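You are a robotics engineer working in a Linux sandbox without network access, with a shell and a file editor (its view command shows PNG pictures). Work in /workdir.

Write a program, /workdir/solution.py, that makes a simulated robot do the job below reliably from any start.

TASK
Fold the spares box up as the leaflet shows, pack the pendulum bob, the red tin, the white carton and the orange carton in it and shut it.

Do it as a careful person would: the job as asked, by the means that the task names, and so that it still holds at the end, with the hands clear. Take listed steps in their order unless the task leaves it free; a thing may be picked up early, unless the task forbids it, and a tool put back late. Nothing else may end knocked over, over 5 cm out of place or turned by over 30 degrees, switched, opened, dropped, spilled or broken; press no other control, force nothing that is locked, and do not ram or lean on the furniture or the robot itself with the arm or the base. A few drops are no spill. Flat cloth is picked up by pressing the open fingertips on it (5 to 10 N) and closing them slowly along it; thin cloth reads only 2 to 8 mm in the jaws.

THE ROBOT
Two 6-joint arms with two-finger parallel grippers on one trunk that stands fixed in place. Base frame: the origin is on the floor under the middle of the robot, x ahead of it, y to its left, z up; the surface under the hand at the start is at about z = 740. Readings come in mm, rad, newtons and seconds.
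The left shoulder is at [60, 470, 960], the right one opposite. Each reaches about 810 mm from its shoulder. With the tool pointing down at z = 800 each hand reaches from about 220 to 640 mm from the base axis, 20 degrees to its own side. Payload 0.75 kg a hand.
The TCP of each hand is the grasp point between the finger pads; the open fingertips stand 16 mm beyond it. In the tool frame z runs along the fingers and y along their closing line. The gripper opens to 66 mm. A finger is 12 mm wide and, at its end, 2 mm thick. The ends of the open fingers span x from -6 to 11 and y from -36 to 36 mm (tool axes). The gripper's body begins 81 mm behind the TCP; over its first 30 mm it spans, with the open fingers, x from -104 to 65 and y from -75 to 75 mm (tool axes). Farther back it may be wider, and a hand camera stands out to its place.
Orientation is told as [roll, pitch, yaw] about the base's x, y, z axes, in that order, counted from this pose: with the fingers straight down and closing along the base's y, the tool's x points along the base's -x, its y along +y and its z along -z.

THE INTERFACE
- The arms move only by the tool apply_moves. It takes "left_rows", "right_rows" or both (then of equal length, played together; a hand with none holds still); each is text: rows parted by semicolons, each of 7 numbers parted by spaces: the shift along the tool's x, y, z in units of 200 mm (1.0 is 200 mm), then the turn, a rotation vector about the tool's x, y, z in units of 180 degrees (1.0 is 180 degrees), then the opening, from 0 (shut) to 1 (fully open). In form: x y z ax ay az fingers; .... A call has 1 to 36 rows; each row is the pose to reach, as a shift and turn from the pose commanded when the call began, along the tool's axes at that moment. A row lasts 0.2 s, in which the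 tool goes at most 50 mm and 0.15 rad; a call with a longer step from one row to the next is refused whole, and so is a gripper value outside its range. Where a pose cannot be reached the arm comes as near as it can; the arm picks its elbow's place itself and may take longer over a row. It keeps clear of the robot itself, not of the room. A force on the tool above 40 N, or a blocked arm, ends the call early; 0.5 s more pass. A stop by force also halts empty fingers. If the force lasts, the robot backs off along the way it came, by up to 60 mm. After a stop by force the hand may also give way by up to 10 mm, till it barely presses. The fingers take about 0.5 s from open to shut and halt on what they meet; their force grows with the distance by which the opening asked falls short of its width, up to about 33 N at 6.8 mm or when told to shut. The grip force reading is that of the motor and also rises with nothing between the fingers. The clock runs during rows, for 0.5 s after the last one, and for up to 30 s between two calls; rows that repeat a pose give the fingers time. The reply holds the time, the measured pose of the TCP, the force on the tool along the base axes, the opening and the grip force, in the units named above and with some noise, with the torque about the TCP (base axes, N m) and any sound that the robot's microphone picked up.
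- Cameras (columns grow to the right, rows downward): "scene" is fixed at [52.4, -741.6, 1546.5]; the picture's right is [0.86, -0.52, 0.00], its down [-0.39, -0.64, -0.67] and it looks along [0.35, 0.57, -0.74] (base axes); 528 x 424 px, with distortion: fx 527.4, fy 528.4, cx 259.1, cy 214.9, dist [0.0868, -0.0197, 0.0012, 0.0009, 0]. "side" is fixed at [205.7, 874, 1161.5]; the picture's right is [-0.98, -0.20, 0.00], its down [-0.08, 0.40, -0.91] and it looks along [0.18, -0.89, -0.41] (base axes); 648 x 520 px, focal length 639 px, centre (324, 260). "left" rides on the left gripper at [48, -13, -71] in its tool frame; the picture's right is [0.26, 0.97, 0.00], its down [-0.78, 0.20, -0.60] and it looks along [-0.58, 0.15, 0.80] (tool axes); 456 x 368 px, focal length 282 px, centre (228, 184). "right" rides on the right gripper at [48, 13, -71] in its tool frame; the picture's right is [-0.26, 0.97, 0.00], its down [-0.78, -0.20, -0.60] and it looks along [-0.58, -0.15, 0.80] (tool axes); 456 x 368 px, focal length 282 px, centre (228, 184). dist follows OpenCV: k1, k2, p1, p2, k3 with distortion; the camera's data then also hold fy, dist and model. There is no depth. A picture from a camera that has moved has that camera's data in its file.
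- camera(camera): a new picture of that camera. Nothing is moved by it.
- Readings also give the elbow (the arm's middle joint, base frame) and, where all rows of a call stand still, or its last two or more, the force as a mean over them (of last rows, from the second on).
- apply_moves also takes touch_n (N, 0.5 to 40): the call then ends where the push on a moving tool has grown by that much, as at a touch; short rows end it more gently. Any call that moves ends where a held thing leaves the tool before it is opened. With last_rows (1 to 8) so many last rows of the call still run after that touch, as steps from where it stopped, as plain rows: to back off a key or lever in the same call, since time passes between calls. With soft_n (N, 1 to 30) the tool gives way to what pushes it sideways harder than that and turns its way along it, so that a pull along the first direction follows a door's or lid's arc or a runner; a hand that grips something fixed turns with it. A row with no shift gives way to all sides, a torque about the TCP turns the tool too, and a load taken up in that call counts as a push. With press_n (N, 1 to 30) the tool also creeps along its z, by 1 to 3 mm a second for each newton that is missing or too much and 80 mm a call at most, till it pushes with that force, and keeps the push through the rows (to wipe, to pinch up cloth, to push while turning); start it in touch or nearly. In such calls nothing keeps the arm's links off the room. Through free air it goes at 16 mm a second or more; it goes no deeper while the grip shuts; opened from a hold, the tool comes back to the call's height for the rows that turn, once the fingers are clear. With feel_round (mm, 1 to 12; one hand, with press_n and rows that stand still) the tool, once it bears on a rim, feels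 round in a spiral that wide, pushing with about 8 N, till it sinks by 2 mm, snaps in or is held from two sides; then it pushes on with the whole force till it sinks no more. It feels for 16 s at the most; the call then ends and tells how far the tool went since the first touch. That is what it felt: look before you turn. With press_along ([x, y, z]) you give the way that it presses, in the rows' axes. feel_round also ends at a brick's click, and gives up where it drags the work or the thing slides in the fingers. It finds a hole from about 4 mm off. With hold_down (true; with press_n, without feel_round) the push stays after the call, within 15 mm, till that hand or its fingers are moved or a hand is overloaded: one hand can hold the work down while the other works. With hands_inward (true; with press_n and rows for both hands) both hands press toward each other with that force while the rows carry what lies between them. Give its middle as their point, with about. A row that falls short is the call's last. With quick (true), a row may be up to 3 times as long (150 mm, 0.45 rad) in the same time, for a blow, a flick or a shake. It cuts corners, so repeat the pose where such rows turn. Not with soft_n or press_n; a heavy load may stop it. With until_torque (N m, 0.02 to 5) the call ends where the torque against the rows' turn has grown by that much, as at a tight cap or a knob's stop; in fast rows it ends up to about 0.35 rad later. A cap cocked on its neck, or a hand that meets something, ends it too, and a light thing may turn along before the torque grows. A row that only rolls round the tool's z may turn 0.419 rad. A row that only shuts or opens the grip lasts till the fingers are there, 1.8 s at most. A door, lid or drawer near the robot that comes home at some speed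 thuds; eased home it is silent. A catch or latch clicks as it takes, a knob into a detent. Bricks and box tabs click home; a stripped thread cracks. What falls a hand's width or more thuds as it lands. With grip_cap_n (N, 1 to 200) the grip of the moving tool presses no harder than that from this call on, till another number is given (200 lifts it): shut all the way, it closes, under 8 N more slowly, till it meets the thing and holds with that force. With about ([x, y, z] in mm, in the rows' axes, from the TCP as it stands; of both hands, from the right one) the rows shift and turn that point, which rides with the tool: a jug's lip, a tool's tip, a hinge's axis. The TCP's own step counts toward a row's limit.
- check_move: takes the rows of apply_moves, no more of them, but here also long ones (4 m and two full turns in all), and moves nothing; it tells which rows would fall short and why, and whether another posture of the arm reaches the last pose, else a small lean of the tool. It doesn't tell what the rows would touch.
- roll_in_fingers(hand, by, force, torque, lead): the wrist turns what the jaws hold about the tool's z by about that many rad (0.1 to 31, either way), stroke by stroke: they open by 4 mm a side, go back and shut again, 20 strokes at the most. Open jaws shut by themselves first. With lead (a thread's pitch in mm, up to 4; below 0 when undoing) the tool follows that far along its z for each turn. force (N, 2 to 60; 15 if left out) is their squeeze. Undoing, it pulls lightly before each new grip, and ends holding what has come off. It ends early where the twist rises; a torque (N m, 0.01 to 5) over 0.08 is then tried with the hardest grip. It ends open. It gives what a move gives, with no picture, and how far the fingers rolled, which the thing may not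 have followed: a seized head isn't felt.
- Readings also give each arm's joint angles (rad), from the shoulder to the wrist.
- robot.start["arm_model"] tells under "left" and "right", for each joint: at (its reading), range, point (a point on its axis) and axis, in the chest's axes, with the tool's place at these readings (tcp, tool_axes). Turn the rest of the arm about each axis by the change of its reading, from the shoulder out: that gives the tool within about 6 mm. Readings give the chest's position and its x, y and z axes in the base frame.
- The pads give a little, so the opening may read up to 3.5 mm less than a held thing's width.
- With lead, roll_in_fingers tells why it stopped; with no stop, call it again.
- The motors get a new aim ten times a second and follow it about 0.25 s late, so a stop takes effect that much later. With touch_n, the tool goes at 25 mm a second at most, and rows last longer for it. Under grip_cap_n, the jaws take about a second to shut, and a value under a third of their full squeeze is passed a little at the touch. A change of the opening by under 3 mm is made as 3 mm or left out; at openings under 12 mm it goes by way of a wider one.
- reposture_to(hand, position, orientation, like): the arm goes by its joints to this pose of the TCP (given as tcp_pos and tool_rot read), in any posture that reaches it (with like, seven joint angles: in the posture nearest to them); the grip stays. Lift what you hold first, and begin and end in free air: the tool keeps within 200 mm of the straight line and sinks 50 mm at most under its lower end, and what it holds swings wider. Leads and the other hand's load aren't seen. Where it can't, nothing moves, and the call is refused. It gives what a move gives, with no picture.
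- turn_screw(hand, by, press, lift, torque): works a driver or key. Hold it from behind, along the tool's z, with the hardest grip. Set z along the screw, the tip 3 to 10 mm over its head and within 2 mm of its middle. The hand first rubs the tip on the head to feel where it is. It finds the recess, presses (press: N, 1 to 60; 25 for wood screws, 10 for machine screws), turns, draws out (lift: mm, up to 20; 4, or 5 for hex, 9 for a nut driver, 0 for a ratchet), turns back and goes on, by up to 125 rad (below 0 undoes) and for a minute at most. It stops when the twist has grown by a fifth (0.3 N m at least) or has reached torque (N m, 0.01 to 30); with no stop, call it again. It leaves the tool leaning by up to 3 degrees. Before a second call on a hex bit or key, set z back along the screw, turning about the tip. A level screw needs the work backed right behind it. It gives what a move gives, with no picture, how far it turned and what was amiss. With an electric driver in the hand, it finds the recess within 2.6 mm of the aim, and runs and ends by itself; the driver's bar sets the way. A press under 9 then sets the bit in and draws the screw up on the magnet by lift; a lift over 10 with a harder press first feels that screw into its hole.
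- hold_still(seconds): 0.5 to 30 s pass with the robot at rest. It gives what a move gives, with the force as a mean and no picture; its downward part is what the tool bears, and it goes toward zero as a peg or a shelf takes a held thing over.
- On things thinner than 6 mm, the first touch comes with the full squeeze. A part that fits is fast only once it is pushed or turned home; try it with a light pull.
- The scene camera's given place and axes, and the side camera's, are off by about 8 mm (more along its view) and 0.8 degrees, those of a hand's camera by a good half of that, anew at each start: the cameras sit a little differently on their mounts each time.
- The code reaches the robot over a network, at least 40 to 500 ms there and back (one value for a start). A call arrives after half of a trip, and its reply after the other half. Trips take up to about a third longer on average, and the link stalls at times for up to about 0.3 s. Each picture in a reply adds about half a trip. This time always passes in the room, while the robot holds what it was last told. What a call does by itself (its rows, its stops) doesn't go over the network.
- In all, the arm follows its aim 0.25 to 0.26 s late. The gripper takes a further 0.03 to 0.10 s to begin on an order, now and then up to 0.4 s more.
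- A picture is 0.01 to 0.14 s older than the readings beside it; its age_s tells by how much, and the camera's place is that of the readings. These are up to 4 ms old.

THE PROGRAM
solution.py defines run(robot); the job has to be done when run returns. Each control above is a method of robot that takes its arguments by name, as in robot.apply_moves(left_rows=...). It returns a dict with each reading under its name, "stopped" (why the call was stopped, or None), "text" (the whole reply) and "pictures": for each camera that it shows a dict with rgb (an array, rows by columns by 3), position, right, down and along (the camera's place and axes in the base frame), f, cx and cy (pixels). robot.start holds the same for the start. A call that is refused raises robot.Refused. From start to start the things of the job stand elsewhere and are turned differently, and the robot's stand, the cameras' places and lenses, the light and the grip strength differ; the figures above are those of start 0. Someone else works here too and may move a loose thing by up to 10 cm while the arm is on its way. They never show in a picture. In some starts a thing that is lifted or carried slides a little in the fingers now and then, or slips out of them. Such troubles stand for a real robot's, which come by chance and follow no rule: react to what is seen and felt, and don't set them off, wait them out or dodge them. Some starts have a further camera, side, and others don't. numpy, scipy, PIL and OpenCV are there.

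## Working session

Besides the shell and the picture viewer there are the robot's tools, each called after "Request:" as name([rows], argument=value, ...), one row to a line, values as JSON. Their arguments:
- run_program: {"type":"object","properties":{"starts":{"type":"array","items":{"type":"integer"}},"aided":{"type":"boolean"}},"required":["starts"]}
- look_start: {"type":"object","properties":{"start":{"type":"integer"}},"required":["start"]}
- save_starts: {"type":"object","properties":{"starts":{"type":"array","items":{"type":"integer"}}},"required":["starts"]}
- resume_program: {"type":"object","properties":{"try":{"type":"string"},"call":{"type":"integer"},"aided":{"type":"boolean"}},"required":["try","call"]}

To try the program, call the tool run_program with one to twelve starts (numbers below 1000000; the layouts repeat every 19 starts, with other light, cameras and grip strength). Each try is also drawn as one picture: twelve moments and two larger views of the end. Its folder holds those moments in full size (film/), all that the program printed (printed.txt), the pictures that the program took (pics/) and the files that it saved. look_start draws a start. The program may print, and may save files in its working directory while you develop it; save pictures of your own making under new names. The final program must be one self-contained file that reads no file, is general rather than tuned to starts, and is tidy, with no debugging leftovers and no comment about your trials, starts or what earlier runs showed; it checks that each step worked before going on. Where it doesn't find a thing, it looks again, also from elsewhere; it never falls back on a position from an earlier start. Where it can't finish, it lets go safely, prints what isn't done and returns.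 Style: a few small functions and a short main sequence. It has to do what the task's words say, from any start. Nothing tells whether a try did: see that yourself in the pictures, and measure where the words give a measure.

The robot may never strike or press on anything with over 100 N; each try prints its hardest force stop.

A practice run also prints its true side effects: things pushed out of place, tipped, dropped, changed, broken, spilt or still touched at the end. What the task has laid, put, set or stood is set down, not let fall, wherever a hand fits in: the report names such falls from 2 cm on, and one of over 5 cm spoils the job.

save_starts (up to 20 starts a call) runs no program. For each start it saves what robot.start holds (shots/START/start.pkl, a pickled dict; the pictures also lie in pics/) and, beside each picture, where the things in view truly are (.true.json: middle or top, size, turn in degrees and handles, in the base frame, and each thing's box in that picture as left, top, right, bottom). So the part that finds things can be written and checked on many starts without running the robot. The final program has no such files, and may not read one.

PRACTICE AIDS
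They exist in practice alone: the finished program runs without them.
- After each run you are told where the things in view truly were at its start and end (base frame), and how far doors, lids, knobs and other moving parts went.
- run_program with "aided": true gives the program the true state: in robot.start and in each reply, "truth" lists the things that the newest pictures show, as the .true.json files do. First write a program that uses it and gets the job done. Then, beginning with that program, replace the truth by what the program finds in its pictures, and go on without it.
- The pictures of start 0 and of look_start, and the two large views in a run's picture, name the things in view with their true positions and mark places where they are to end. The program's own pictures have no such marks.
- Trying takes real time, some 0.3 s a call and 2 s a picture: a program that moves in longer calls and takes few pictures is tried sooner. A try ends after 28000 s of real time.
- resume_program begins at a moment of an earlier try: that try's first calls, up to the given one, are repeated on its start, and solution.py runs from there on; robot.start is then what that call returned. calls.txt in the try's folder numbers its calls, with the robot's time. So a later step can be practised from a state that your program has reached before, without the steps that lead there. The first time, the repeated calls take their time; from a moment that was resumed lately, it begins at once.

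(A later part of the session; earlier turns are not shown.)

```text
truly, at the start (base frame, mm): spares box middle [325.0, -242.0, 741.0], turned -178.0 degrees; pendulum bob middle [333.0, 78.0, 749.0], turned 158.0 degrees; spares box inside top [325.0, -244.0, 743.0], turned -178.0 degrees; red tin middle [331.0, 164.0, 749.0], turned -80.0 degrees; white carton middle [322.0, 282.0, 749.0], turned 166.0 degrees; orange carton middle [532.0, -14.0, 750.0], turned 48.0 degrees; spares box left back ear middle [440.0, -350.0, 741.0], turned to 0.0 degrees (shut 90.0, open 0.0); spares box left side middle [436.0, -239.0, 741.0], turned to 0.0 degrees (shut 90.0, open 0.0); spares box back wall middle [329.0, -354.0, 741.0], turned to -0.0 degrees (shut 90.0, open 0.0); spares box left lid wing middle [433.0, -460.0, 741.0], turned to 0.0 degrees (shut 90.0, open 0.0); spares box left front ear middle [433.0, -126.0, 741.0], turned to -0.0 degrees (shut 90.0, open 0.0); spares box leaflet middle [716.0, -182.0, 873.0], turned -91.0 degrees; spares box lid middle [332.0, -460.0, 741.0], turned to 0.0 degrees (shut 90.0, open 0.0); spares box front wall middle [322.0, -131.0, 741.0], turned to -0.0 degrees (shut 90.0, open 0.0); spares box inner wall middle [320.0, -76.0, 741.0], turned to 0.0 degrees (shut 90.0, open 0.0); spares box wall top middle [321.0, -103.0, 741.0], turned to -0.0 degrees (shut 90.0, open 0.0)
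truly, at the end (base frame, mm): spares box middle [354.0, 83.0, 741.0], turned 176.0 degrees; pendulum bob middle [321.0, 123.0, 752.0], turned 180.0 degrees; spares box inside top [354.0, 81.0, 743.0], turned 176.0 degrees; red tin middle [388.0, 125.0, 752.0], turned -69.0 degrees; white carton middle [394.0, 43.0, 752.0], turned 87.0 degrees; orange carton middle [320.0, 46.0, 753.0], turned 86.0 degrees; pendulum spider middle [402.0, 330.0, 765.0], turned -92.0 degrees; yellow carton middle [260.0, -635.0, 750.0], turned -10.0 degrees; green carton middle [400.0, -640.0, 749.0], turned 7.0 degrees; spares box wall top middle [360.0, 167.0, 790.0], turned to 91.6 degrees (shut 90.0, open 0.0); spares box right front ear middle [302.0, 170.0, 766.0], turned to 89.6 degrees (shut 90.0, open 0.0); spares box front wall middle [360.0, 170.0, 766.0], turned to 89.4 degrees (shut 90.0, open 0.0); spares box inner wall middle [359.0, 163.0, 766.0], turned to 87.6 degrees (shut 90.0, open 0.0); hour two tile middle [460.0, 570.0, 745.0], turned -95.0 degrees; spares box lid flap middle [359.0, 158.0, 764.0], turned to 84.9 degrees (shut 90.0, open 0.0); spares box left front ear middle [417.0, 163.0, 766.0], turned to 89.6 degrees (shut 90.0, open 0.0)
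truly, parts that move: spares box left back ear turns from 90 (shut) to 0 (open) degrees: 0 at the start, -8.6 to 154.3 on the way, 89.4 at the end; spares box left side turns from 90 (shut) to 0 (open) degrees: 0 at the start, 0 to 138.7 on the way, 89.7 at the end; spares box back wall turns from 90 (shut) to 0 (open) degrees: -0 at the start, -0.3 to 90.6 on the way, 87.6 at the end; spares box left lid wing turns from 90 (shut) to 0 (open) degrees: 0 at the start, 0 to 152 on the way, 87.9 at the end; spares box left front ear turns from 90 (shut) to 0 (open) degrees: -0 at the start, -8.6 to 155.8 on the way, 89.6 at the end; spares box lid turns from 90 (shut) to 0 (open) degrees: 0 at the start, -0.1 to 94.8 on the way, 94.8 at the end; spares box front wall turns from 90 (shut) to 0 (open) degrees: -0 at the start, -0.2 to 90.6 on the way, 89.4 at the end; spares box inner wall turns from 90 (shut) to 0 (open) degrees: 0 at the start, 0 to 107.6 on the way, 87.6 at the end
The box is folded, packed and shut.

start 259: the program ran to its end; ended at 2333 s after 884 calls; force stops 0; side effects: none; picture: runs/138_start259/film.png
truly, at the start (base frame, mm): spares box middle [488.0, -257.0, 741.0], turned 170.0 degrees; pendulum bob middle [566.0, 93.0, 749.0], turned -121.0 degrees; spares box inside top [487.0, -259.0, 743.0], turned 170.0 degrees; red tin middle [328.0, 61.0, 749.0], turned 9.0 degrees; white carton middle [455.0, 196.0, 749.0], turned 66.0 degrees; orange carton middle [589.0, -19.0, 750.0], turned 165.0 degrees; spares box right front ear middle [398.0, -128.0, 741.0], turned to -0.0 degrees (shut 90.0, open 0.0); spares box right side middle [378.0, -238.0, 741.0], turned to 0.0 degrees (shut 90.0, open 0.0);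 spares box front wall middle [507.0, -148.0, 741.0], turned to -0.0 degrees (shut 90.0, open 0.0); spares box wall top middle [512.0, -120.0, 741.0], turned to -0.0 degrees (shut 90.0, open 0.0); spares box right back ear middle [359.0, -347.0, 741.0], turned to 0.0 degrees (shut 90.0, open 0.0); spares box inner wall middle [516.0, -93.0, 741.0], turned to 0.0 degrees (shut 90.0, open 0.0); spares box back wall middle [469.0, -367.0, 741.0], turned to -0.0 degrees (shut 90.0, open 0.0); spares box left front ear middle [616.0, -166.0, 741.0], turned to -0.0 degrees (shut 90.0, open 0.0); spares box left side middle [597.0, -276.0, 741.0], turned to 0.0 degrees (shut 90.0, open 0.0); spares box right lid wing middle [350.0, -457.0, 741.0], turned to 0.0 degrees (shut 90.0, open 0.0)
truly, at the end (base frame, mm): spares box middle [369.0, 41.0, 741.0], turned 180.0 degrees; pendulum bob middle [338.0, 76.0, 752.0], turned -177.0 degrees; spares box inside top [369.0, 40.0, 743.0], turned 180.0 degrees; red tin middle [403.0, 83.0, 752.0], turned 35.0 degrees; white carton middle [409.0, 10.0, 752.0], turned 89.0 degrees; orange carton middle [338.0, -3.0, 753.0], turned 90.0 degrees; yellow carton middle [360.0, -685.0, 750.0], turned -10.0 degrees; pendulum spider middle [502.0, 280.0, 765.0], turned -92.0 degrees; spares box wall top middle [370.0, 125.0, 791.0], turned to 86.7 degrees (shut 90.0, open 0.0); green carton middle [500.0, -690.0, 749.0], turned 7.0 degrees; spares box right front ear middle [312.0, 125.0, 766.0], turned to 89.6 degrees (shut 90.0, open 0.0); spares box front wall middle [370.0, 128.0, 766.0], turned to 89.4 degrees (shut 90.0, open 0.0); spares box lid flap middle [369.0, 117.0, 775.0], turned to 88.2 degrees (shut 90.0, open 0.0);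 spares box inner wall middle [370.0, 121.0, 767.0], turned to 92.5 degrees (shut 90.0, open 0.0); hour two tile middle [560.0, 520.0, 745.0], turned -95.0 degrees; spares box left front ear middle [427.0, 124.0, 766.0], turned to 89.6 degrees (shut 90.0, open 0.0)
truly, parts that move: spares box right front ear turns from 90 (shut) to 0 (open) degrees: -0 at the start, -5.8 to 154.6 on the way, 89.6 at the end; spares box right side turns from 90 (shut) to 0 (open) degrees: 0 at the start, 0 to 137.4 on the way, 89.5 at the end; spares box front wall turns from 90 (shut) to 0 (open) degrees: -0 at the start, -0.3 to 90.6 on the way, 89.4 at the end; spares box wall top turns from 90 (shut) to 0 (open) degrees: -0 at the start, -0 to 107 on the way, 86.7 at the end; spares box right back ear turns from 90 (shut) to 0 (open) degrees: 0 at the start, -5.8 to 151.2 on the way, 89.4 at the end; spares box inner wall turns from 90 (shut) to 0 (open) degrees: 0 at the start, 0 to 108.4 on the way, 92.5 at the end; spares box back wall turns from 90 (shut) to 0 (open) degrees: -0 at the start, -0.3 to 90.5 on the way, 87.3 at the end; spares box left front ear turns from 90 (shut) to 0 (open) degrees: -0 at the start, -12.7 to 157.7 on the way, 89.6 at the end
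The box is folded, packed and shut.

start 260: the program ran to its end; ended at 1892 s after 789 calls; force stops 0; side effects: none; picture: runs/138_start260/film.png
truly, at the start (base frame, mm): spares box middle [408.0, -295.0, 741.0], turned 168.0 degrees; pendulum bob middle [353.0, 120.0, 749.0], turned 5.0 degrees; spares box inside top [408.0, -296.0, 743.0], turned 168.0 degrees; red tin middle [379.0, 40.0, 749.0], turned 81.0 degrees; white carton middle [325.0, 394.0, 749.0], turned 11.0 degrees; orange carton middle [609.0, 70.0, 750.0], turned 153.0 degrees; spares box front wall middle [431.0, -186.0, 741.0], turned to -0.0 degrees (shut 90.0, open 0.0); spares box right front ear middle [323.0, -162.0, 741.0], turned to -0.0 degrees (shut 90.0, open 0.0); spares box wall top middle [437.0, -159.0, 741.0], turned to -0.0 degrees (shut 90.0, open 0.0); spares box inner wall middle [443.0, -132.0, 741.0], turned to 0.0 degrees (shut 90.0, open 0.0); spares box right side middle [300.0, -272.0, 741.0], turned to 0.0 degrees (shut 90.0, open 0.0); spares box left front ear middle [540.0, -208.0, 741.0], turned to -0.0 degrees (shut 90.0, open 0.0); spares box left side middle [517.0, -318.0, 741.0], turned to 0.0 degrees (shut 90.0, open 0.0); pendulum spider middle [452.0, 280.0, 765.0], turned -92.0 degrees; spares box back wall middle [385.0, -404.0, 741.0], turned to -0.0 degrees (shut 90.0, open 0.0); spares box right back ear middle [277.0, -380.0, 741.0], turned to 0.0 degrees (shut 90.0, open 0.0)
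truly, at the end (base frame, mm): spares box middle [366.0, 54.0, 741.0], turned -178.0 degrees; pendulum bob middle [331.0, 88.0, 752.0], turned 1.0 degrees; spares box inside top [366.0, 53.0, 743.0], turned -178.0 degrees; red tin middle [399.0, 95.0, 752.0], turned 96.0 degrees; white carton middle [410.0, 19.0, 752.0], turned -88.0 degrees; orange carton middle [341.0, 6.0, 753.0], turned 92.0 degrees; yellow carton middle [310.0, -685.0, 750.0], turned -10.0 degrees; pendulum spider middle [452.0, 280.0, 765.0], turned -92.0 degrees; green carton middle [450.0, -690.0, 749.0], turned 7.0 degrees; hour two tile middle [510.0, 520.0, 745.0], turned -95.0 degrees; spares box wall top middle [363.0, 138.0, 791.0], turned to 89.7 degrees (shut 90.0, open 0.0); spares box front wall middle [363.0, 141.0, 766.0], turned to 89.4 degrees (shut 90.0, open 0.0); spares box right front ear middle [306.0, 136.0, 766.0], turned to 89.6 degrees (shut 90.0, open 0.0); spares box lid flap middle [363.0, 130.0, 774.0], turned to 88.0 degrees (shut 90.0, open 0.0); spares box inner wall middle [363.0, 134.0, 766.0], turned to 89.4 degrees (shut 90.0, open 0.0); spares box left front ear middle [420.0, 140.0, 766.0], turned to 89.6 degrees (shut 90.0, open 0.0)
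truly, parts that move: spares box front wall turns from 90 (shut) to 0 (open) degrees: -0 at the start, -0.2 to 91.4 on the way, 89.4 at the end; spares box right front ear turns from 90 (shut) to 0 (open) degrees: -0 at the start, -6.1 to 153.6 on the way, 89.6 at the end; spares box wall top turns from 90 (shut) to 0 (open) degrees: -0 at the start, -0.2 to 108.9 on the way, 89.7 at the end; spares box inner wall turns from 90 (shut) to 0 (open) degrees: 0 at the start, 0 to 108.6 on the way, 89.4 at the end; spares box right side turns from 90 (shut) to 0 (open) degrees: 0 at the start, 0 to 137.5 on the way, 89.4 at the end; spares box left front ear turns from 90 (shut) to 0 (open) degrees: -0 at the start, -11 to 159.2 on the way, 89.6 at the end; spares box left side turns from 90 (shut) to 0 (open) degrees: 0 at the start, 0 to 139.8 on the way, 89.5 at the end; spares box back wall turns from 90 (shut) to 0 (open) degrees: -0 at the start, -0.3 to 90.5 on the way, 87.3 at the end
The box is folded, packed and shut.

start 261: the program ran to its end; ended at 1990 s after 798 calls; force stops 0; side effects: none; picture: runs/138_start261/film.png
truly, at the start (base frame, mm): spares box middle [365.0, -130.0, 741.0], turned 171.0 degrees; pendulum bob middle [343.0, 99.0, 749.0], turned -134.0 degrees; spares box inside top [365.0, -131.0, 743.0], turned 171.0 degrees; red tin middle [439.0, 160.0, 749.0], turned 12.0 degrees; white carton middle [322.0, 244.0, 749.0], turned 73.0 degrees; orange carton middle [583.0, -30.0, 750.0], turned -1.0 degrees; spares box right side middle [255.0, -112.0, 741.0], turned to 0.0 degrees (shut 90.0, open 0.0); spares box right front ear middle [273.0, -1.0, 741.0], turned to -0.0 degrees (shut 90.0, open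 0.0); spares box front wall middle [382.0, -20.0, 741.0], turned to -0.0 degrees (shut 90.0, open 0.0); spares box right back ear middle [238.0, -222.0, 741.0], turned to 0.0 degrees (shut 90.0, open 0.0); spares box wall top middle [387.0, 8.0, 741.0], turned to -0.0 degrees (shut 90.0, open 0.0); pendulum spider middle [452.0, 330.0, 765.0], turned -92.0 degrees; spares box inner wall middle [391.0, 35.0, 741.0], turned to 0.0 degrees (shut 90.0, open 0.0); spares box back wall middle [348.0, -240.0, 741.0], turned to -0.0 degrees (shut 90.0, open 0.0); spares box left side middle [475.0, -147.0, 741.0], turned to 0.0 degrees (shut 90.0, open 0.0); spares box left front ear middle [492.0, -36.0, 741.0], turned to -0.0 degrees (shut 90.0, open 0.0)
truly, at the end (base frame, mm): spares box middle [375.0, 46.0, 741.0], turned -178.0 degrees; pendulum bob middle [340.0, 80.0, 752.0], turned -174.0 degrees; spares box inside top [375.0, 44.0, 743.0], turned -178.0 degrees; red tin middle [407.0, 87.0, 752.0], turned 18.0 degrees; white carton middle [419.0, 12.0, 752.0], turned 92.0 degrees; orange carton middle [343.0, 1.0, 753.0], turned -87.0 degrees; yellow carton middle [310.0, -635.0, 750.0], turned -10.0 degrees; pendulum spider middle [452.0, 330.0, 765.0], turned -92.0 degrees; green carton middle [450.0, -640.0, 749.0], turned 7.0 degrees; spares box wall top middle [372.0, 129.0, 791.0], turned to 89.7 degrees (shut 90.0, open 0.0); spares box front wall middle [372.0, 133.0, 766.0], turned to 89.4 degrees (shut 90.0, open 0.0); spares box right front ear middle [315.0, 127.0, 766.0], turned to 89.6 degrees (shut 90.0, open 0.0); hour two tile middle [510.0, 570.0, 745.0], turned -95.0 degrees; spares box lid flap middle [372.0, 121.0, 774.0], turned to 88.1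 degrees (shut 90.0, open 0.0); spares box inner wall middle [372.0, 125.0, 766.0], turned to 89.4 degrees (shut 90.0, open 0.0); spares box left front ear middle [429.0, 131.0, 766.0], turned to 89.6 degrees (shut 90.0, open 0.0)
truly, parts that move: spares box right side turns from 90 (shut) to 0 (open) degrees: 0 at the start, 0 to 138.3 on the way, 89.5 at the end; spares box right front ear turns from 90 (shut) to 0 (open) degrees: -0 at the start, -7.7 to 153.6 on the way, 89.6 at the end; spares box front wall turns from 90 (shut) to 0 (open) degrees: -0 at the start, -0.7 to 90.7 on the way, 89.4 at the end; spares box right back ear turns from 90 (shut) to 0 (open) degrees: 0 at the start, -7.7 to 149.7 on the way, 89.4 at the end; spares box wall top turns from 90 (shut) to 0 (open) degrees: -0 at the start, -0 to 110 on the way, 89.7 at the end; spares box inner wall turns from 90 (shut) to 0 (open) degrees: 0 at the start, 0 to 109.2 on the way, 89.4 at the end; spares box back wall turns from 90 (shut) to 0 (open) degrees: -0 at the start, -0.3 to 90.6 on the way, 87.3 at the end; spares box left side turns from 90 (shut) to 0 (open) degrees: 0 at the start, 0 to 139.8 on the way, 89.5 at the end
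The box is folded, packed and shut.

start 262: the program ran to its end; ended at 1859 s after 769 calls; force stops 1, the hardest at 40 N; side effects: none; picture: runs/138_start262/film.png
truly, at the start (base frame, mm): spares box middle [400.0, -251.0, 741.0], turned 154.0 degrees; pendulum bob middle [328.0, 55.0, 749.0], turned 37.0 degrees; spares box inside top [399.0, -252.0, 743.0], turned 154.0 degrees; red tin middle [497.0, 5.0, 749.0], turned 179.0 degrees; white carton middle [328.0, 278.0, 749.0], turned 124.0 degrees; orange carton middle [600.0, 106.0, 750.0], turned 144.0 degrees; spares box front wall middle [448.0, -151.0, 741.0], turned to -0.0 degrees (shut 90.0, open 0.0); spares box wall top middle [460.0, -125.0, 741.0], turned to -0.0 degrees (shut 90.0, open 0.0); spares box left side middle [500.0, -299.0, 741.0], turned to 0.0 degrees (shut 90.0, open 0.0); spares box right side middle [299.0, -203.0, 741.0], turned to 0.0 degrees (shut 90.0, open 0.0); spares box inner wall middle [472.0, -101.0, 741.0], turned to 0.0 degrees (shut 90.0, open 0.0); spares box left front ear middle [548.0, -197.0, 741.0], turned to -0.0 degrees (shut 90.0, open 0.0); spares box right front ear middle [348.0, -102.0, 741.0], turned to -0.0 degrees (shut 90.0, open 0.0); spares box back wall middle [352.0, -351.0, 741.0], turned to -0.0 degrees (shut 90.0, open 0.0); spares box left back ear middle [452.0, -399.0, 741.0], turned to 0.0 degrees (shut 90.0, open 0.0); spares box right back ear middle [252.0, -303.0, 741.0], turned to 0.0 degrees (shut 90.0, open 0.0)
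truly, at the end (base frame, mm): spares box middle [378.0, 39.0, 741.0], turned -180.0 degrees; pendulum bob middle [345.0, 74.0, 752.0], turned 2.0 degrees; spares box inside top [378.0, 37.0, 743.0], turned -180.0 degrees; red tin middle [413.0, 84.0, 752.0], turned 162.0 degrees; white carton middle [420.0, 5.0, 752.0], turned 91.0 degrees; orange carton middle [346.0, -3.0, 753.0], turned 91.0 degrees; yellow carton middle [310.0, -685.0, 750.0], turned -10.0 degrees; pendulum spider middle [452.0, 280.0, 765.0], turned -92.0 degrees; green carton middle [450.0, -690.0, 749.0], turned 7.0 degrees; hour two tile middle [510.0, 520.0, 745.0], turned -95.0 degrees; spares box wall top middle [378.0, 123.0, 791.0], turned to 86.9 degrees (shut 90.0, open 0.0); spares box right front ear middle [320.0, 122.0, 766.0], turned to 89.6 degrees (shut 90.0, open 0.0); spares box front wall middle [378.0, 126.0, 766.0], turned to 89.4 degrees (shut 90.0, open 0.0); spares box inner wall middle [378.0, 119.0, 767.0], turned to 92.3 degrees (shut 90.0, open 0.0); spares box lid flap middle [378.0, 114.0, 773.0], turned to 87.6 degrees (shut 90.0, open 0.0); hour one tile middle [510.0, 605.0, 745.0], turned -71.0 degrees
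truly, parts that move: spares box front wall turns from 90 (shut) to 0 (open) degrees: -0 at the start, -0.7 to 90.8 on the way, 89.4 at the end; spares box wall top turns from 90 (shut) to 0 (open) degrees: -0 at the start, -0 to 107.1 on the way, 86.9 at the end; spares box left side turns from 90 (shut) to 0 (open) degrees: 0 at the start, 0 to 139.2 on the way, 89.5 at the end; spares box right side turns from 90 (shut) to 0 (open) degrees: 0 at the start, 0 to 139.6 on the way, 89.5 at the end; spares box inner wall turns from 90 (shut) to 0 (open) degrees: 0 at the start, 0 to 107.5 on the way, 92.3 at the end; spares box left front ear turns from 90 (shut) to 0 (open) degrees: -0 at the start, -9.7 to 156.3 on the way, 89.6 at the end; spares box right front ear turns from 90 (shut) to 0 (open) degrees: -0 at the start, -10.5 to 153.8 on the way, 89.6 at the end; spares box back wall turns from 90 (shut) to 0 (open) degrees: -0 at the start, -0.3 to 90.6 on the way, 87.3 at the end
The box is folded, packed and shut.

start 264: the program ran to its end; ended at 2315 s after 913 calls; force stops 0; side effects: none; picture: runs/138_start264/film.png
truly, at the start (base frame, mm): spares box middle [430.0, -334.0, 741.0], turned 155.0 degrees; pendulum bob middle [635.0, -130.0, 749.0], turned 53.0 degrees; spares box inside top [429.0, -335.0, 743.0], turned 155.0 degrees; red tin middle [258.0, -2.0, 749.0], turned -86.0 degrees; white carton middle [299.0, 211.0, 749.0], turned 12.0 degrees; orange carton middle [521.0, 52.0, 750.0], turned 124.0 degrees; spares box left side middle [531.0, -380.0, 741.0], turned to 0.0 degrees (shut 90.0, open 0.0); spares box left front ear middle [577.0, -278.0, 741.0], turned to -0.0 degrees (shut 90.0, open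 0.0); spares box front wall middle [476.0, -233.0, 741.0], turned to -0.0 degrees (shut 90.0, open 0.0); spares box left back ear middle [484.0, -481.0, 741.0], turned to 0.0 degrees (shut 90.0, open 0.0); spares box wall top middle [488.0, -207.0, 741.0], turned to -0.0 degrees (shut 90.0, open 0.0); spares box back wall middle [383.0, -435.0, 741.0], turned to -0.0 degrees (shut 90.0, open 0.0); pendulum spider middle [452.0, 180.0, 765.0], turned -92.0 degrees; spares box inner wall middle [499.0, -183.0, 741.0], turned to 0.0 degrees (shut 90.0, open 0.0); spares box right side middle [329.0, -288.0, 741.0], turned to 0.0 degrees (shut 90.0, open 0.0); spares box right front ear middle [376.0, -185.0, 741.0], turned to -0.0 degrees (shut 90.0, open 0.0)
truly, at the end (base frame, mm): spares box middle [362.0, 53.0, 741.0], turned -177.0 degrees; pendulum bob middle [327.0, 89.0, 752.0], turned 3.0 degrees; spares box inside top [362.0, 51.0, 743.0], turned -177.0 degrees; red tin middle [395.0, 97.0, 752.0], turned -48.0 degrees; white carton middle [402.0, 19.0, 752.0], turned -87.0 degrees; orange carton middle [332.0, 13.0, 753.0], turned 93.0 degrees; hour two tile middle [510.0, 420.0, 745.0], turned -95.0 degrees; hour one tile middle [510.0, 505.0, 745.0], turned -71.0 degrees; yellow carton middle [310.0, -785.0, 750.0], turned -10.0 degrees; spares box wall top middle [358.0, 136.0, 791.0], turned to 90.2 degrees (shut 90.0, open 0.0); spares box front wall middle [358.0, 139.0, 766.0], turned to 89.4 degrees (shut 90.0, open 0.0); spares box right front ear middle [301.0, 133.0, 766.0], turned to 89.6 degrees (shut 90.0, open 0.0); pendulum spider middle [452.0, 180.0, 765.0], turned -92.0 degrees; spares box inner wall middle [358.0, 132.0, 766.0], turned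 to 88.9 degrees (shut 90.0, open 0.0); spares box lid flap middle [358.0, 129.0, 764.0], turned to 88.3 degrees (shut 90.0, open 0.0); spares box left front ear middle [415.0, 139.0, 766.0], turned to 89.6 degrees (shut 90.0, open 0.0)
truly, parts that move: spares box left side turns from 90 (shut) to 0 (open) degrees: 0 at the start, 0 to 139.2 on the way, 89.4 at the end; spares box left front ear turns from 90 (shut) to 0 (open) degrees: -0 at the start, -9.7 to 161.8 on the way, 89.6 at the end; spares box front wall turns from 90 (shut) to 0 (open) degrees: -0 at the start, -0.2 to 91.4 on the way, 89.4 at the end; spares box left back ear turns from 90 (shut) to 0 (open) degrees: 0 at the start, -9.7 to 155.2 on the way, 89.8 at the end; spares box wall top turns from 90 (shut) to 0 (open) degrees: -0 at the start, -0.8 to 107.4 on the way, 90.2 at the end; spares box back wall turns from 90 (shut) to 0 (open) degrees: -0 at the start, -0.2 to 90.5 on the way, 90.3 at the end; spares box inner wall turns from 90 (shut) to 0 (open) degrees: 0 at the start, 0 to 107.6 on the way, 88.9 at the end; spares box right side turns from 90 (shut) to 0 (open) degrees: 0 at the start, 0 to 138.3 on the way, 89.4 at the end
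The box is folded, packed and shut.
```

```bash
cd /workdir && cp solution.py old/solution_138.py && md5sum solution.py old/solution_138.py && wc -l solution.py && ls runs | grep '^138' && ls runs/138_start258
```

```text
990df81e3e6894b37ed8532a36ab0cdf  solution.py
990df81e3e6894b37ed8532a36ab0cdf  old/solution_138.py
1651 solution.py
138_start252
138_start253
138_start254
138_start255
138_start256
138_start257
138_start258
138_start259
138_start260
138_start261
138_start262
138_start264
calls.txt
film
film.png
pics
printed.txt
solution.py
```

```bash
cd /workdir && sed -n 1,420p solution.py
```

```text
"""Fold the spares box up, pack four things in it and shut it."""
import re
from collections import Counter, namedtuple
from itertools import islice, product

import numpy as np
import cv2
from scipy.optimize import least_squares
from scipy.spatial.transform import Rotation

DEG = np.pi / 180
X, Y, Z = np.eye(3)
TABLE = 740.0
JOINTS = [0, 1, 3, 4, 5, 6]
GAP = 66.0
TIP = np.array([2.7, 0.0, 16.0])
STIFFNESS = np.array([82, 295, 283, 46, 60, 15])
STAND = (180, 842)
REST = {"left": (320, 400, 960), "right": (300, -570, 980)}
HULL = np.array([(x, y, z) for y0, z, xs in ((36, 16, (-2, 8)), (75, -75, (-30, 35)), (25, -65, (65,)), (25, -90, (-104,)), (30, -200, (-30, 30)))
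                 for x in xs for y in (-y0, y0)], float)
Row = namedtuple("Row", "aim grip sense wanted load")
Spot = namedtuple("Spot", "T grip load", defaults=[np.zeros(6)])


def vec(*a):
    return np.array(a, float)


def unit(a):
    return a / np.linalg.norm(a)


def turn(axis, degrees):
    return cv2.Rodrigues(unit(vec(*axis)) * degrees * DEG)[0]


def cos_sin(degrees):
    return np.cos(degrees * DEG), np.sin(degrees * DEG)


def heading(way):
    return np.arctan2(way[1], way[0]) / DEG


def lean(toward, degrees):
    """The way that fingers point when they lean by so much from straight down, their tips toward a direction."""
    return unit(toward * (1, 1, 0)) * np.sin(degrees * DEG) - Z * np.cos(degrees * DEG)


def rotvec(R):
    return Rotation.from_matrix(R).as_rotvec()


def frame(p=(0, 0, 0), R=np.eye(3)):
    T = np.eye(4)
    T[:3, :3], T[:3, 3] = R, p
    return T


def twist(x):
    return frame(x[:3], cv2.Rodrigues(vec(*x[3:6]))[0])


def untwist(T):
    return np.r_[T[:3, 3], rotvec(T[:3, :3])]


def camera_frame(picture):
    axes = np.column_stack([picture[name] for name in ("right", "down", "along")])
    return frame(picture["position"], Rotation.from_matrix(axes).as_matrix())


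def inv(T):
    return frame(-T[:3, :3].T @ T[:3, 3], T[:3, :3].T)


def put(T, points):
    return np.asarray(points, float) @ T[:3, :3].T + T[:3, 3]


def about(point, R):
    return frame(point - R @ point, R)


def blend(A, B, t):
    R = A[:3, :3] @ cv2.Rodrigues(t * rotvec(A[:3, :3].T @ B[:3, :3]))[0]
    return frame(A[:3, 3] + t * (B[:3, 3] - A[:3, 3]), R)


def clear_of_stand(T):
    points = put(T, HULL)
    return bool(np.all((points[:, 0] > STAND[0]) | (points[:, 2] > STAND[1])))


class Arm:
    """One arm: its kinematics, the errors of its readings, and moves that allow for joint friction."""

    def __init__(self, rig, side):
        model = rig.robot.start["arm_model"][side]
        chest = vec(*rig.robot.start["chest position"])
        self.rig, self.side = rig, side
        self.zero = vec(*model["at"])[JOINTS]
        self.limits = np.array(model["range"])[JOINTS]
        self.points = np.array(model["point"])[JOINTS] + chest
        self.axes = np.array([unit(vec(*a)) for a in np.array(model["axis"])[JOINTS]])
        self.home = frame(model["tcp"] + chest, Rotation.from_matrix(np.array(model["tool_axes"]).T).as_matrix())
        self.errors = np.zeros(17)
        self.mount = inv(self.forward(self.q)[0]) @ camera_frame(rig.robot.start["pictures"][side])
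        self.row = Row(self.q, 1.0, np.zeros(6), self.q, np.zeros(6))

    def read(self, key):
        return self.rig.last[f"{self.side}_{key}"]

    @property
    def q(self):
        return vec(*self.read("joint angles"))[JOINTS]

    @property
    def grip(self):
        return self.row.grip

    @property
    def pose(self):
        return self.truly(self.q)[0]

    @property
    def width(self):
        return self.read("grip_width")

    def tip(self, finger=0):
        return tip_of(self.pose, self.width / GAP, finger)

    def out_to(self, point):
        """The level way from the shoulder to a point."""
        return (point - self.points[1]) * (1, 1, 0)

    def truly(self, q, errors=None):
        """Where the tool really is at readings q, and its Jacobian: the errors are joint offsets, then the shoulder's shift and tilt."""
        errors = self.errors if errors is None else errors
        T, J, _ = self.forward(q + errors[:6])
        return frame(self.points[1]) @ twist([*errors[6:11], 0]) @ frame(-self.points[1]) @ T, J

    def eye(self, q, errors=None):
        """Where the hand's camera really is at readings q: the last six errors are those of its mount."""
        errors = self.errors if errors is None else errors
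        return self.truly(q, errors)[0] @ self.mount @ twist(errors[11:])

    def forward(self, q):
        T, points, axes = np.eye(4), np.zeros((6, 3)), np.zeros((6, 3))
        for j in range(6):
            points[j], axes[j] = put(T, self.points[j]), T[:3, :3] @ self.axes[j]
            T = T @ about(self.points[j], cv2.Rodrigues(self.axes[j] * (q[j] - self.zero[j]))[0])
        T = T @ self.home
        return T, np.vstack([np.cross(axes, T[:3, 3] - points).T, axes.T]), points

    def solve(self, goal, q):
        """Joint readings near q that put the tool truly at goal, and what is left over in mm."""
        weight = vec(1, 1, 1, 150, 150, 150)
        for _ in range(40):
            T, J = self.truly(q)
            miss = weight * np.r_[goal[:3, 3] - T[:3, 3], rotvec(goal[:3, :3] @ T[:3, :3].T)]
            if np.linalg.norm(miss) < 0.05:
                break
            J = J * weight[:, None]
            dq = np.linalg.solve(J.T @ J + 20 * np.eye(6), J.T @ miss)
            q = np.clip(q + dq * min(1, 0.3 / np.abs(dq).max()), self.limits[:, 0] + 0.04, self.limits[:, 1] - 0.04)
        return q, np.linalg.norm(miss)

    def lag(self, q, sense, press=0):
        """By how much each joint trails its aim when it has last moved in the given sense; pressing down takes weight off the gears."""
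        points = self.forward(q)[2]
        reach, borne = np.linalg.norm((points[4] - points[1])[:2]) / 500, max(0.2, abs(1 - press / 14))
        return sense * vec(3, 12 * reach * borne, 8.5 * borne, 4.5, 4.5, 4.5) / 1000 + vec(0, -2 * reach, 0, 0, -1, 0) / 1000

    def plan(self, way, step, spin, slack):
        """Rows along straight lines through way, a list of Spots."""
        rows = [self.row]
        last = Spot(self.truly(self.row.wanted)[0], self.grip, self.row.load)
        for goal in way:
            count = max(rows_between(last.T, goal.T, step, spin), int(np.ceil(np.linalg.norm((goal.load - last.load)[:3]) / 10)))
            for t in np.arange(1, count + 1) / count:
                q, miss = self.solve(blend(last.T, goal.T, t), rows[-1].wanted)
                if miss > slack:
                    raise Stuck(f"the {self.side} hand cannot reach {goal.T[:3, 3].round()}")
                rows += self.onward(rows[-1], q, last.grip + t * (goal.grip - last.grip), last.load + t * (goal.load - last.load))
            last = goal
        return rows[1:]

    def onward(self, row, q, grip, load=np.zeros(6)):
        """The rows after a row that bring the joints to q while the tool pushes with a load."""
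        sense = np.clip(row.sense + (q - row.wanted) / 0.001, -1, 1)
        aim = q + self.lag(q, sense, -load[2]) + self.truly(q)[1].T @ load / 1000 / STIFFNESS
        return self.toward(row.aim, Row(aim, grip, sense, q, load))

    def toward(self, aim, row):
        """Rows that are short enough, from an aim to a row."""
        parts = rows_between(self.forward(aim)[0], self.forward(row.aim)[0], 46, 8)
        return [row._replace(aim=aim + share * (row.aim - aim)) for share in np.arange(1, parts + 1) / parts]

    def text(self, rows):
        back, lines = inv(self.forward(self.row.aim)[0]), []
        for row in rows:
            T = back @ self.forward(row.aim)[0]
            lines.append(" ".join(f"{x:.6f}" for x in [*T[:3, 3] / 200, *rotvec(T[:3, :3]) / np.pi, np.clip(row.grip, 0, 1)]))
        return ";".join(lines)

    def move(self, *way, **options):
        return self.rig.move({self: way}, **options)

    def posture(self, T, near=None):
        """Joint readings that put the tool at T with the wrist well inside its range, or None."""
        q = vec(heading(self.out_to(T[:3, 3])) * DEG * self.axes[0, 2], 0.5, 1.4, 0, 1.2, 0)
        tilt = self.truly(q)[0][:3, :3].T @ T[:3, :3]
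        q[5] = np.arctan2(tilt[1, 0] - tilt[0, 1], tilt[0, 0] + tilt[1, 1]) * np.sign(self.axes[5] @ self.home[:3, 2])
        q, miss = self.solve(T, q if near is None else near)
        return q if miss < 1 and q[4] > 0.3 and abs(q[5]) < 2.9 and clear_of_stand(T) else None

    def strain(self, *way):
        """How far the wrist has to twist to follow a way; infinite if it is out of reach."""
        q, most = None, 0
        for spot in way:
            q = self.posture(spot.T, q)
            if q is None:
                return np.inf
            most = max(most, abs(q[5]))
        return most

    def reaches(self, *way):
        return self.strain(*way) < np.inf

    def swing(self, row, goal, grip):
        """The rows after a row that turn the joints evenly to goal, but do not let the tool sag."""
        rows, (A, B) = [row], (self.truly(q)[0] for q in (row.wanted, goal))
        count = max(rows_between(A, B, 36, 7), int(abs(goal - row.wanted).max() / 0.13))
        for t in np.arange(1, count + 1) / count:
            q = row.wanted + t * (goal - row.wanted)
            q = self.solve(raised(Spot(self.truly(q)[0], 0), A[2, 3] + t * (B[2, 3] - A[2, 3])).T, q)[0]
            rows += self.onward(rows[-1], q, row.grip + t * (grip - row.grip))
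        return rows[1:]

    def rest(self):
        self.fly(Spot(frame(REST[self.side], aimed(Y)), 1))
        self.rig.abroad.discard(self)

    def travel(self, *way, over=None, stay=False):
        """Fly somewhere, once the other arm is out of the way; that one may stay if it has said so."""
        for arm in self.rig.abroad - {self}:
            arm.rest()
        self.rig.abroad = set() if stay else {self}
        self.fly(*way, over=over)

    def fly(self, *way, over=None):
        """Move through free air, above the box or above a given height."""
        over = self.rig.headroom if over is None else over
        if not self.reaches(*way):
            raise Stuck(f"the {self.side} hand cannot reach {way[-1].T[:3, 3].round()}")
        for _ in range(2):
            rows = self.plan([raised(Spot(self.truly(self.row.wanted)[0], self.grip), over)], 36, 7, np.inf)
            q = self.posture(way[0].T)
            for spot in (raised(way[0], over), *way):
                near = self.posture(spot.T, q)
                if near is not None:
                    rows, q = rows + self.swing(rows[-1], near, spot.grip), near
            if self.rig.play({self: rows}, free=True):
                return
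        raise Stuck(f"the {self.side} arm is blocked")


def raised(spot, height):
    return spot._replace(T=frame(Z * max(height - spot.T[2, 3], 0)) @ spot.T)


def rows_between(A, B, step, spin):
    shift, angle = np.linalg.norm(B[:3, 3] - A[:3, 3]), np.linalg.norm(rotvec(A[:3, :3].T @ B[:3, :3]))
    return int(max(shift / step, angle / (spin * DEG))) + 1


class Stuck(Exception):
    """The job cannot go on."""


class Rig:
    """The robot with its two arms and its newest readings."""

    def __init__(self, robot):
        self.robot, self.last, self.headroom, self.heard = robot, robot.start, TABLE + 100, ""
        self.left, self.right = Arm(self, "left"), Arm(self, "right")
        self.abroad = {self.left, self.right}

    def move(self, ways, step=30, spin=6, free=False, **options):
        """Take the arms along their ways together; in free air a way may fall short."""
        return self.play({arm: arm.plan(way, step, spin, np.inf if free else 12) for arm, way in ways.items()}, free, **options)

    def play(self, plans, free, laden=False, **options):
        """Play the arms' rows; false if a force stopped them, or the loss of a load. A stop sets the aims of both arms to where they are."""
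        moved = list(plans)
        while any(plans.values()):
            length = min(36, max(map(len, plans.values())))
            part = {arm: (rows + [rows[-1] if rows else arm.row] * length)[:length] for arm, rows in plans.items()}
            self.last = self.robot.apply_moves(**{f"{arm.side}_rows": arm.text(rows) for arm, rows in part.items()}, **options)
            self.heard += str(self.last.get("heard", ""))
            stopped = self.last["stopped"]
            slipped = re.search(r"row (\d+).*held thing", stopped or "")
            done = int(slipped[1]) if slipped else length
            for arm, rows in part.items():
                arm.row, plans[arm] = rows[done - 1], plans[arm][done:]
            for arm in (self.left, self.right) if stopped else ():
                if slipped:
                    plans[arm] = arm.toward(arm.q, arm.row) + plans.get(arm, [])
                arm.row = arm.row._replace(aim=arm.q, wanted=arm.q, load=np.zeros(6))
            if stopped and (laden or not slipped):
                return False
        for arm in moved if free else ():
            arm.row = arm.row._replace(aim=arm.q + arm.lag(arm.q, arm.row.sense), wanted=arm.q, load=np.zeros(6))
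        return True


def hand(tip, R, grip, finger=0, push=np.zeros(3)):
    """The Spot that puts a fingertip at tip, pushing with a force: finger is +1 or -1 along the tool's y, or 0 for their middle."""
    lever = R @ (TIP + Y * finger * (grip * GAP / 2 + 0.8))
    return Spot(frame(tip - lever, R), grip, np.r_[push, np.cross(lever, push)])


def tip_of(T, grip, finger=0):
    return put(T, TIP + Y * finger * (grip * GAP / 2 + 0.8))


def aimed(closing, pointing=-Z):
    """The tool's axes for fingers that point as given and close as nearly as can be along closing."""
    z = unit(pointing)
    y = unit(closing - (closing @ z) * z)
    return np.column_stack([np.cross(y, z), y, z])


CARD = 3.0
MAT, BROWN = -0.5, 0.39
FINGER = np.array([(x, y, z) for z, xs, thick in ((20, (-7, 12), 6), (-45, (-26, 19), 24)) for x in xs for y in (-3, thick)], float)
SIDE = [(86.5, -83.3), (136, -83.3), (136, 83.3), (86.5, 83.3)]
EAR = [(88.5, 83.3), (134.3, 83.3), (134.3, 122), (124.5, 142), (88.5, 142)]
WING = [(82, -293), (124, -278), (124, -190), (116, -172), (107, -159), (95, -148.5), (82, -143)]


def mirrored(outline, u=-1, v=1):
    return [(a * u, b * v) for a, b in outline]


def whole(half):
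    return half + mirrored(half)[::-1]


Panel = namedtuple("Panel", "parent crease axis outline")
PANELS = {
    "base": Panel(None, (0, 0), X, whole([(86.5, -86.5), (86.5, 86.5)])),
    "left side": Panel("base", (86.5, 0), -Y, SIDE),
    "right side": Panel("base", (-86.5, 0), Y, mirrored(SIDE)),
    "left front ear": Panel("left side", (0, 83.3), X, EAR),
    "right front ear": Panel("right side", (0, 83.3), X, mirrored(EAR)),
    "left back ear": Panel("left side", (0, -83.3), -X, mirrored(EAR, 1, -0.995)),
    "right back ear": Panel("right side", (0, -83.3), -X, mirrored(EAR, -1, -0.995)),
    "front wall": Panel("base", (0, 86.5), X, whole([(86, 86.5), (86, 135.5)])),
    "wall top": Panel("front wall", (0, 135.5), X, whole([(83.5, 135.5), (83.5, 142.3)])),
    "inner wall": Panel("wall top", (0, 142.3), X, whole([(83.5, 142.3), (80.5, 189.5), (64, 189.5), (62, 193), (33, 193), (31, 189.5)])),
    "back wall": Panel("base", (0, -86.5), -X, whole([(85, -135.7), (85, -86.5)])),
    "lid": Panel("back wall", (0, -135.7), -X, whole([(82.5, -299.7), (82.5, -135.7)])),
    "left lid wing": Panel("lid", (82, 0), -Y, WING),
    "right lid wing": Panel("lid", (-82, 0), Y, mirrored(WING)),
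    "lid flap": Panel("lid", (0, -299.7), -X, whole([(66, -341), (78, -299.7)])),
}
CREASES = list(PANELS)[1:]


class Box:
    """The spares box: where its base lies, and how many degrees each crease is folded."""

    def __init__(self, T, angles=()):
        self.T, self.angles = T, {**dict.fromkeys(CREASES, 0.0), **dict(angles)}

    def bent(self, angles):
        return Box(self.T, {**self.angles, **angles})

    def outlines(self):
        return [put(T, [(*corner, CARD / 2) for corner in PANELS[name].outline]) for name, T in self.frames().items()]

    def frames(self):
        found = {"base": self.T}
        for name in CREASES:
            panel = PANELS[name]
            found[name] = found[panel.parent] @ about(vec(*panel.crease, CARD / 2), turn(panel.axis, self.angles[name]))
        return found

    def at(self, *point):
        return put(self.T, point)

    def contains(self, points):
        return (abs(put(inv(self.T), points)[..., :2]).max(-1) < 75) & (self.angles["front wall"] > 80)

    def along(self, *direction):
        return self.T[:3, :3] @ vec(*direction)


def rim(outline, step=4):
    """Points round an outline, and the way it runs at each."""
    corners = np.array([(*corner, 0) for corner in outline], float)
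    points, ways = [], []
    for a, b in zip(corners, np.roll(corners, -1, 0)):
        count = int(np.linalg.norm(b - a) / step) + 1
        points += [a + (b - a) * t for t in (np.arange(count) + 0.5) / count]
        ways += [unit(b - a)] * count
    return np.array(points), np.array(ways)


RIMS = {name: rim(panel.outline) for name, panel in PANELS.items()}


def cast_of(rgb):
    """The gains that take a camera's colour cast out, judged by the blue mat."""
    logs = np.log(cv2.GaussianBlur(rgb.astype(np.float32), (0, 0), 1.5) + 4)
    red, green = logs[..., 0] - logs[..., 2], logs[..., 1] - logs[..., 2]
    blueness = np.where((green < 0) & (rgb.max(2) > 60), -red, -1)
```

View /workdir/runs/138_start258/film.png

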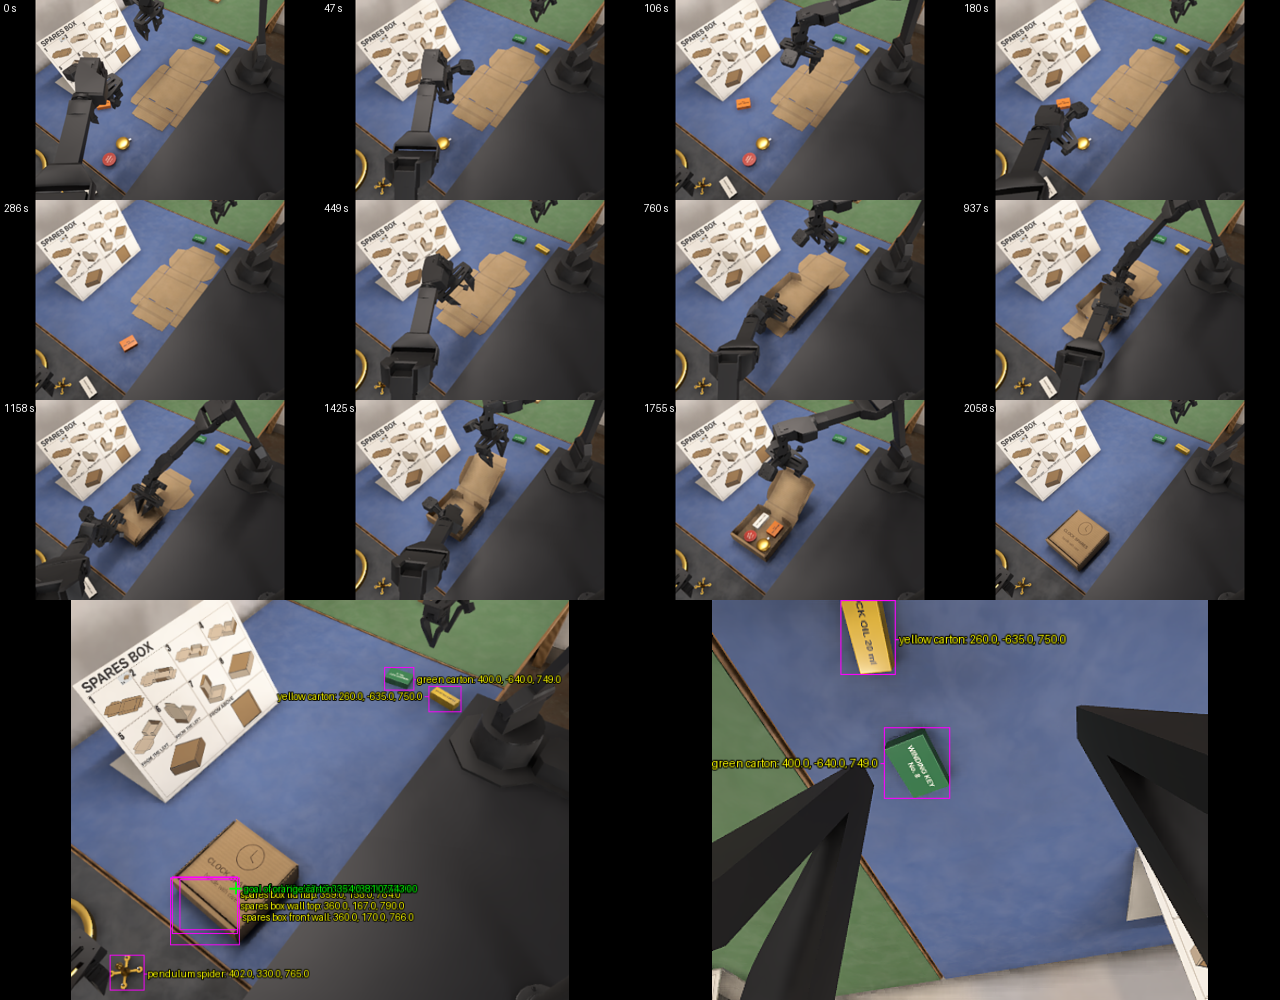

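```bash
cd /workdir && for s in 258 262; do echo == $s; cat runs/138_start$s/printed.txt | tail -20; wc -l runs/138_start$s/calls.txt; grep -n -i 'stop\|force' runs/138_start$s/calls.txt | cut -c1-260 | head -20; done; for d in runs/138_start*; do echo $d $(wc -l < $d/calls.txt) $(tail -1 $d/calls.txt | cut -c1-60) $(cat $d/printed.txt | tr '\n' ' ' | cut -c1-150); done
```

```text
== 258
The box is folded, packed and shut.
833 runs/138_start258/calls.txt
== 262
The box is folded, packed and shut.
769 runs/138_start262/calls.txt
runs/138_start252 795 795 2095.7 s apply_moves The box is folded, packed and shut.
runs/138_start253 834 834 1980.4 s apply_moves The box is folded, packed and shut.
runs/138_start254 852 852 2003.4 s apply_moves The box is folded, packed and shut.
runs/138_start255 897 897 2458.1 s apply_moves The box is folded, packed and shut.
runs/138_start256 833 833 2024.0 s apply_moves The box is folded, packed and shut.
runs/138_start257 865 865 2099.9 s apply_moves The box is folded, packed and shut.
runs/138_start258 833 833 2058.2 s apply_moves The box is folded, packed and shut.
runs/138_start259 884 884 2333.1 s apply_moves The box is folded, packed and shut.
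runs/138_start260 789 789 1892.5 s apply_moves The box is folded, packed and shut.
runs/138_start261 798 798 1989.5 s apply_moves The box is folded, packed and shut.
runs/138_start262 769 769 1858.6 s apply_moves The box is folded, packed and shut.
runs/138_start264 913 913 2315.0 s apply_moves The box is folded, packed and shut.
```

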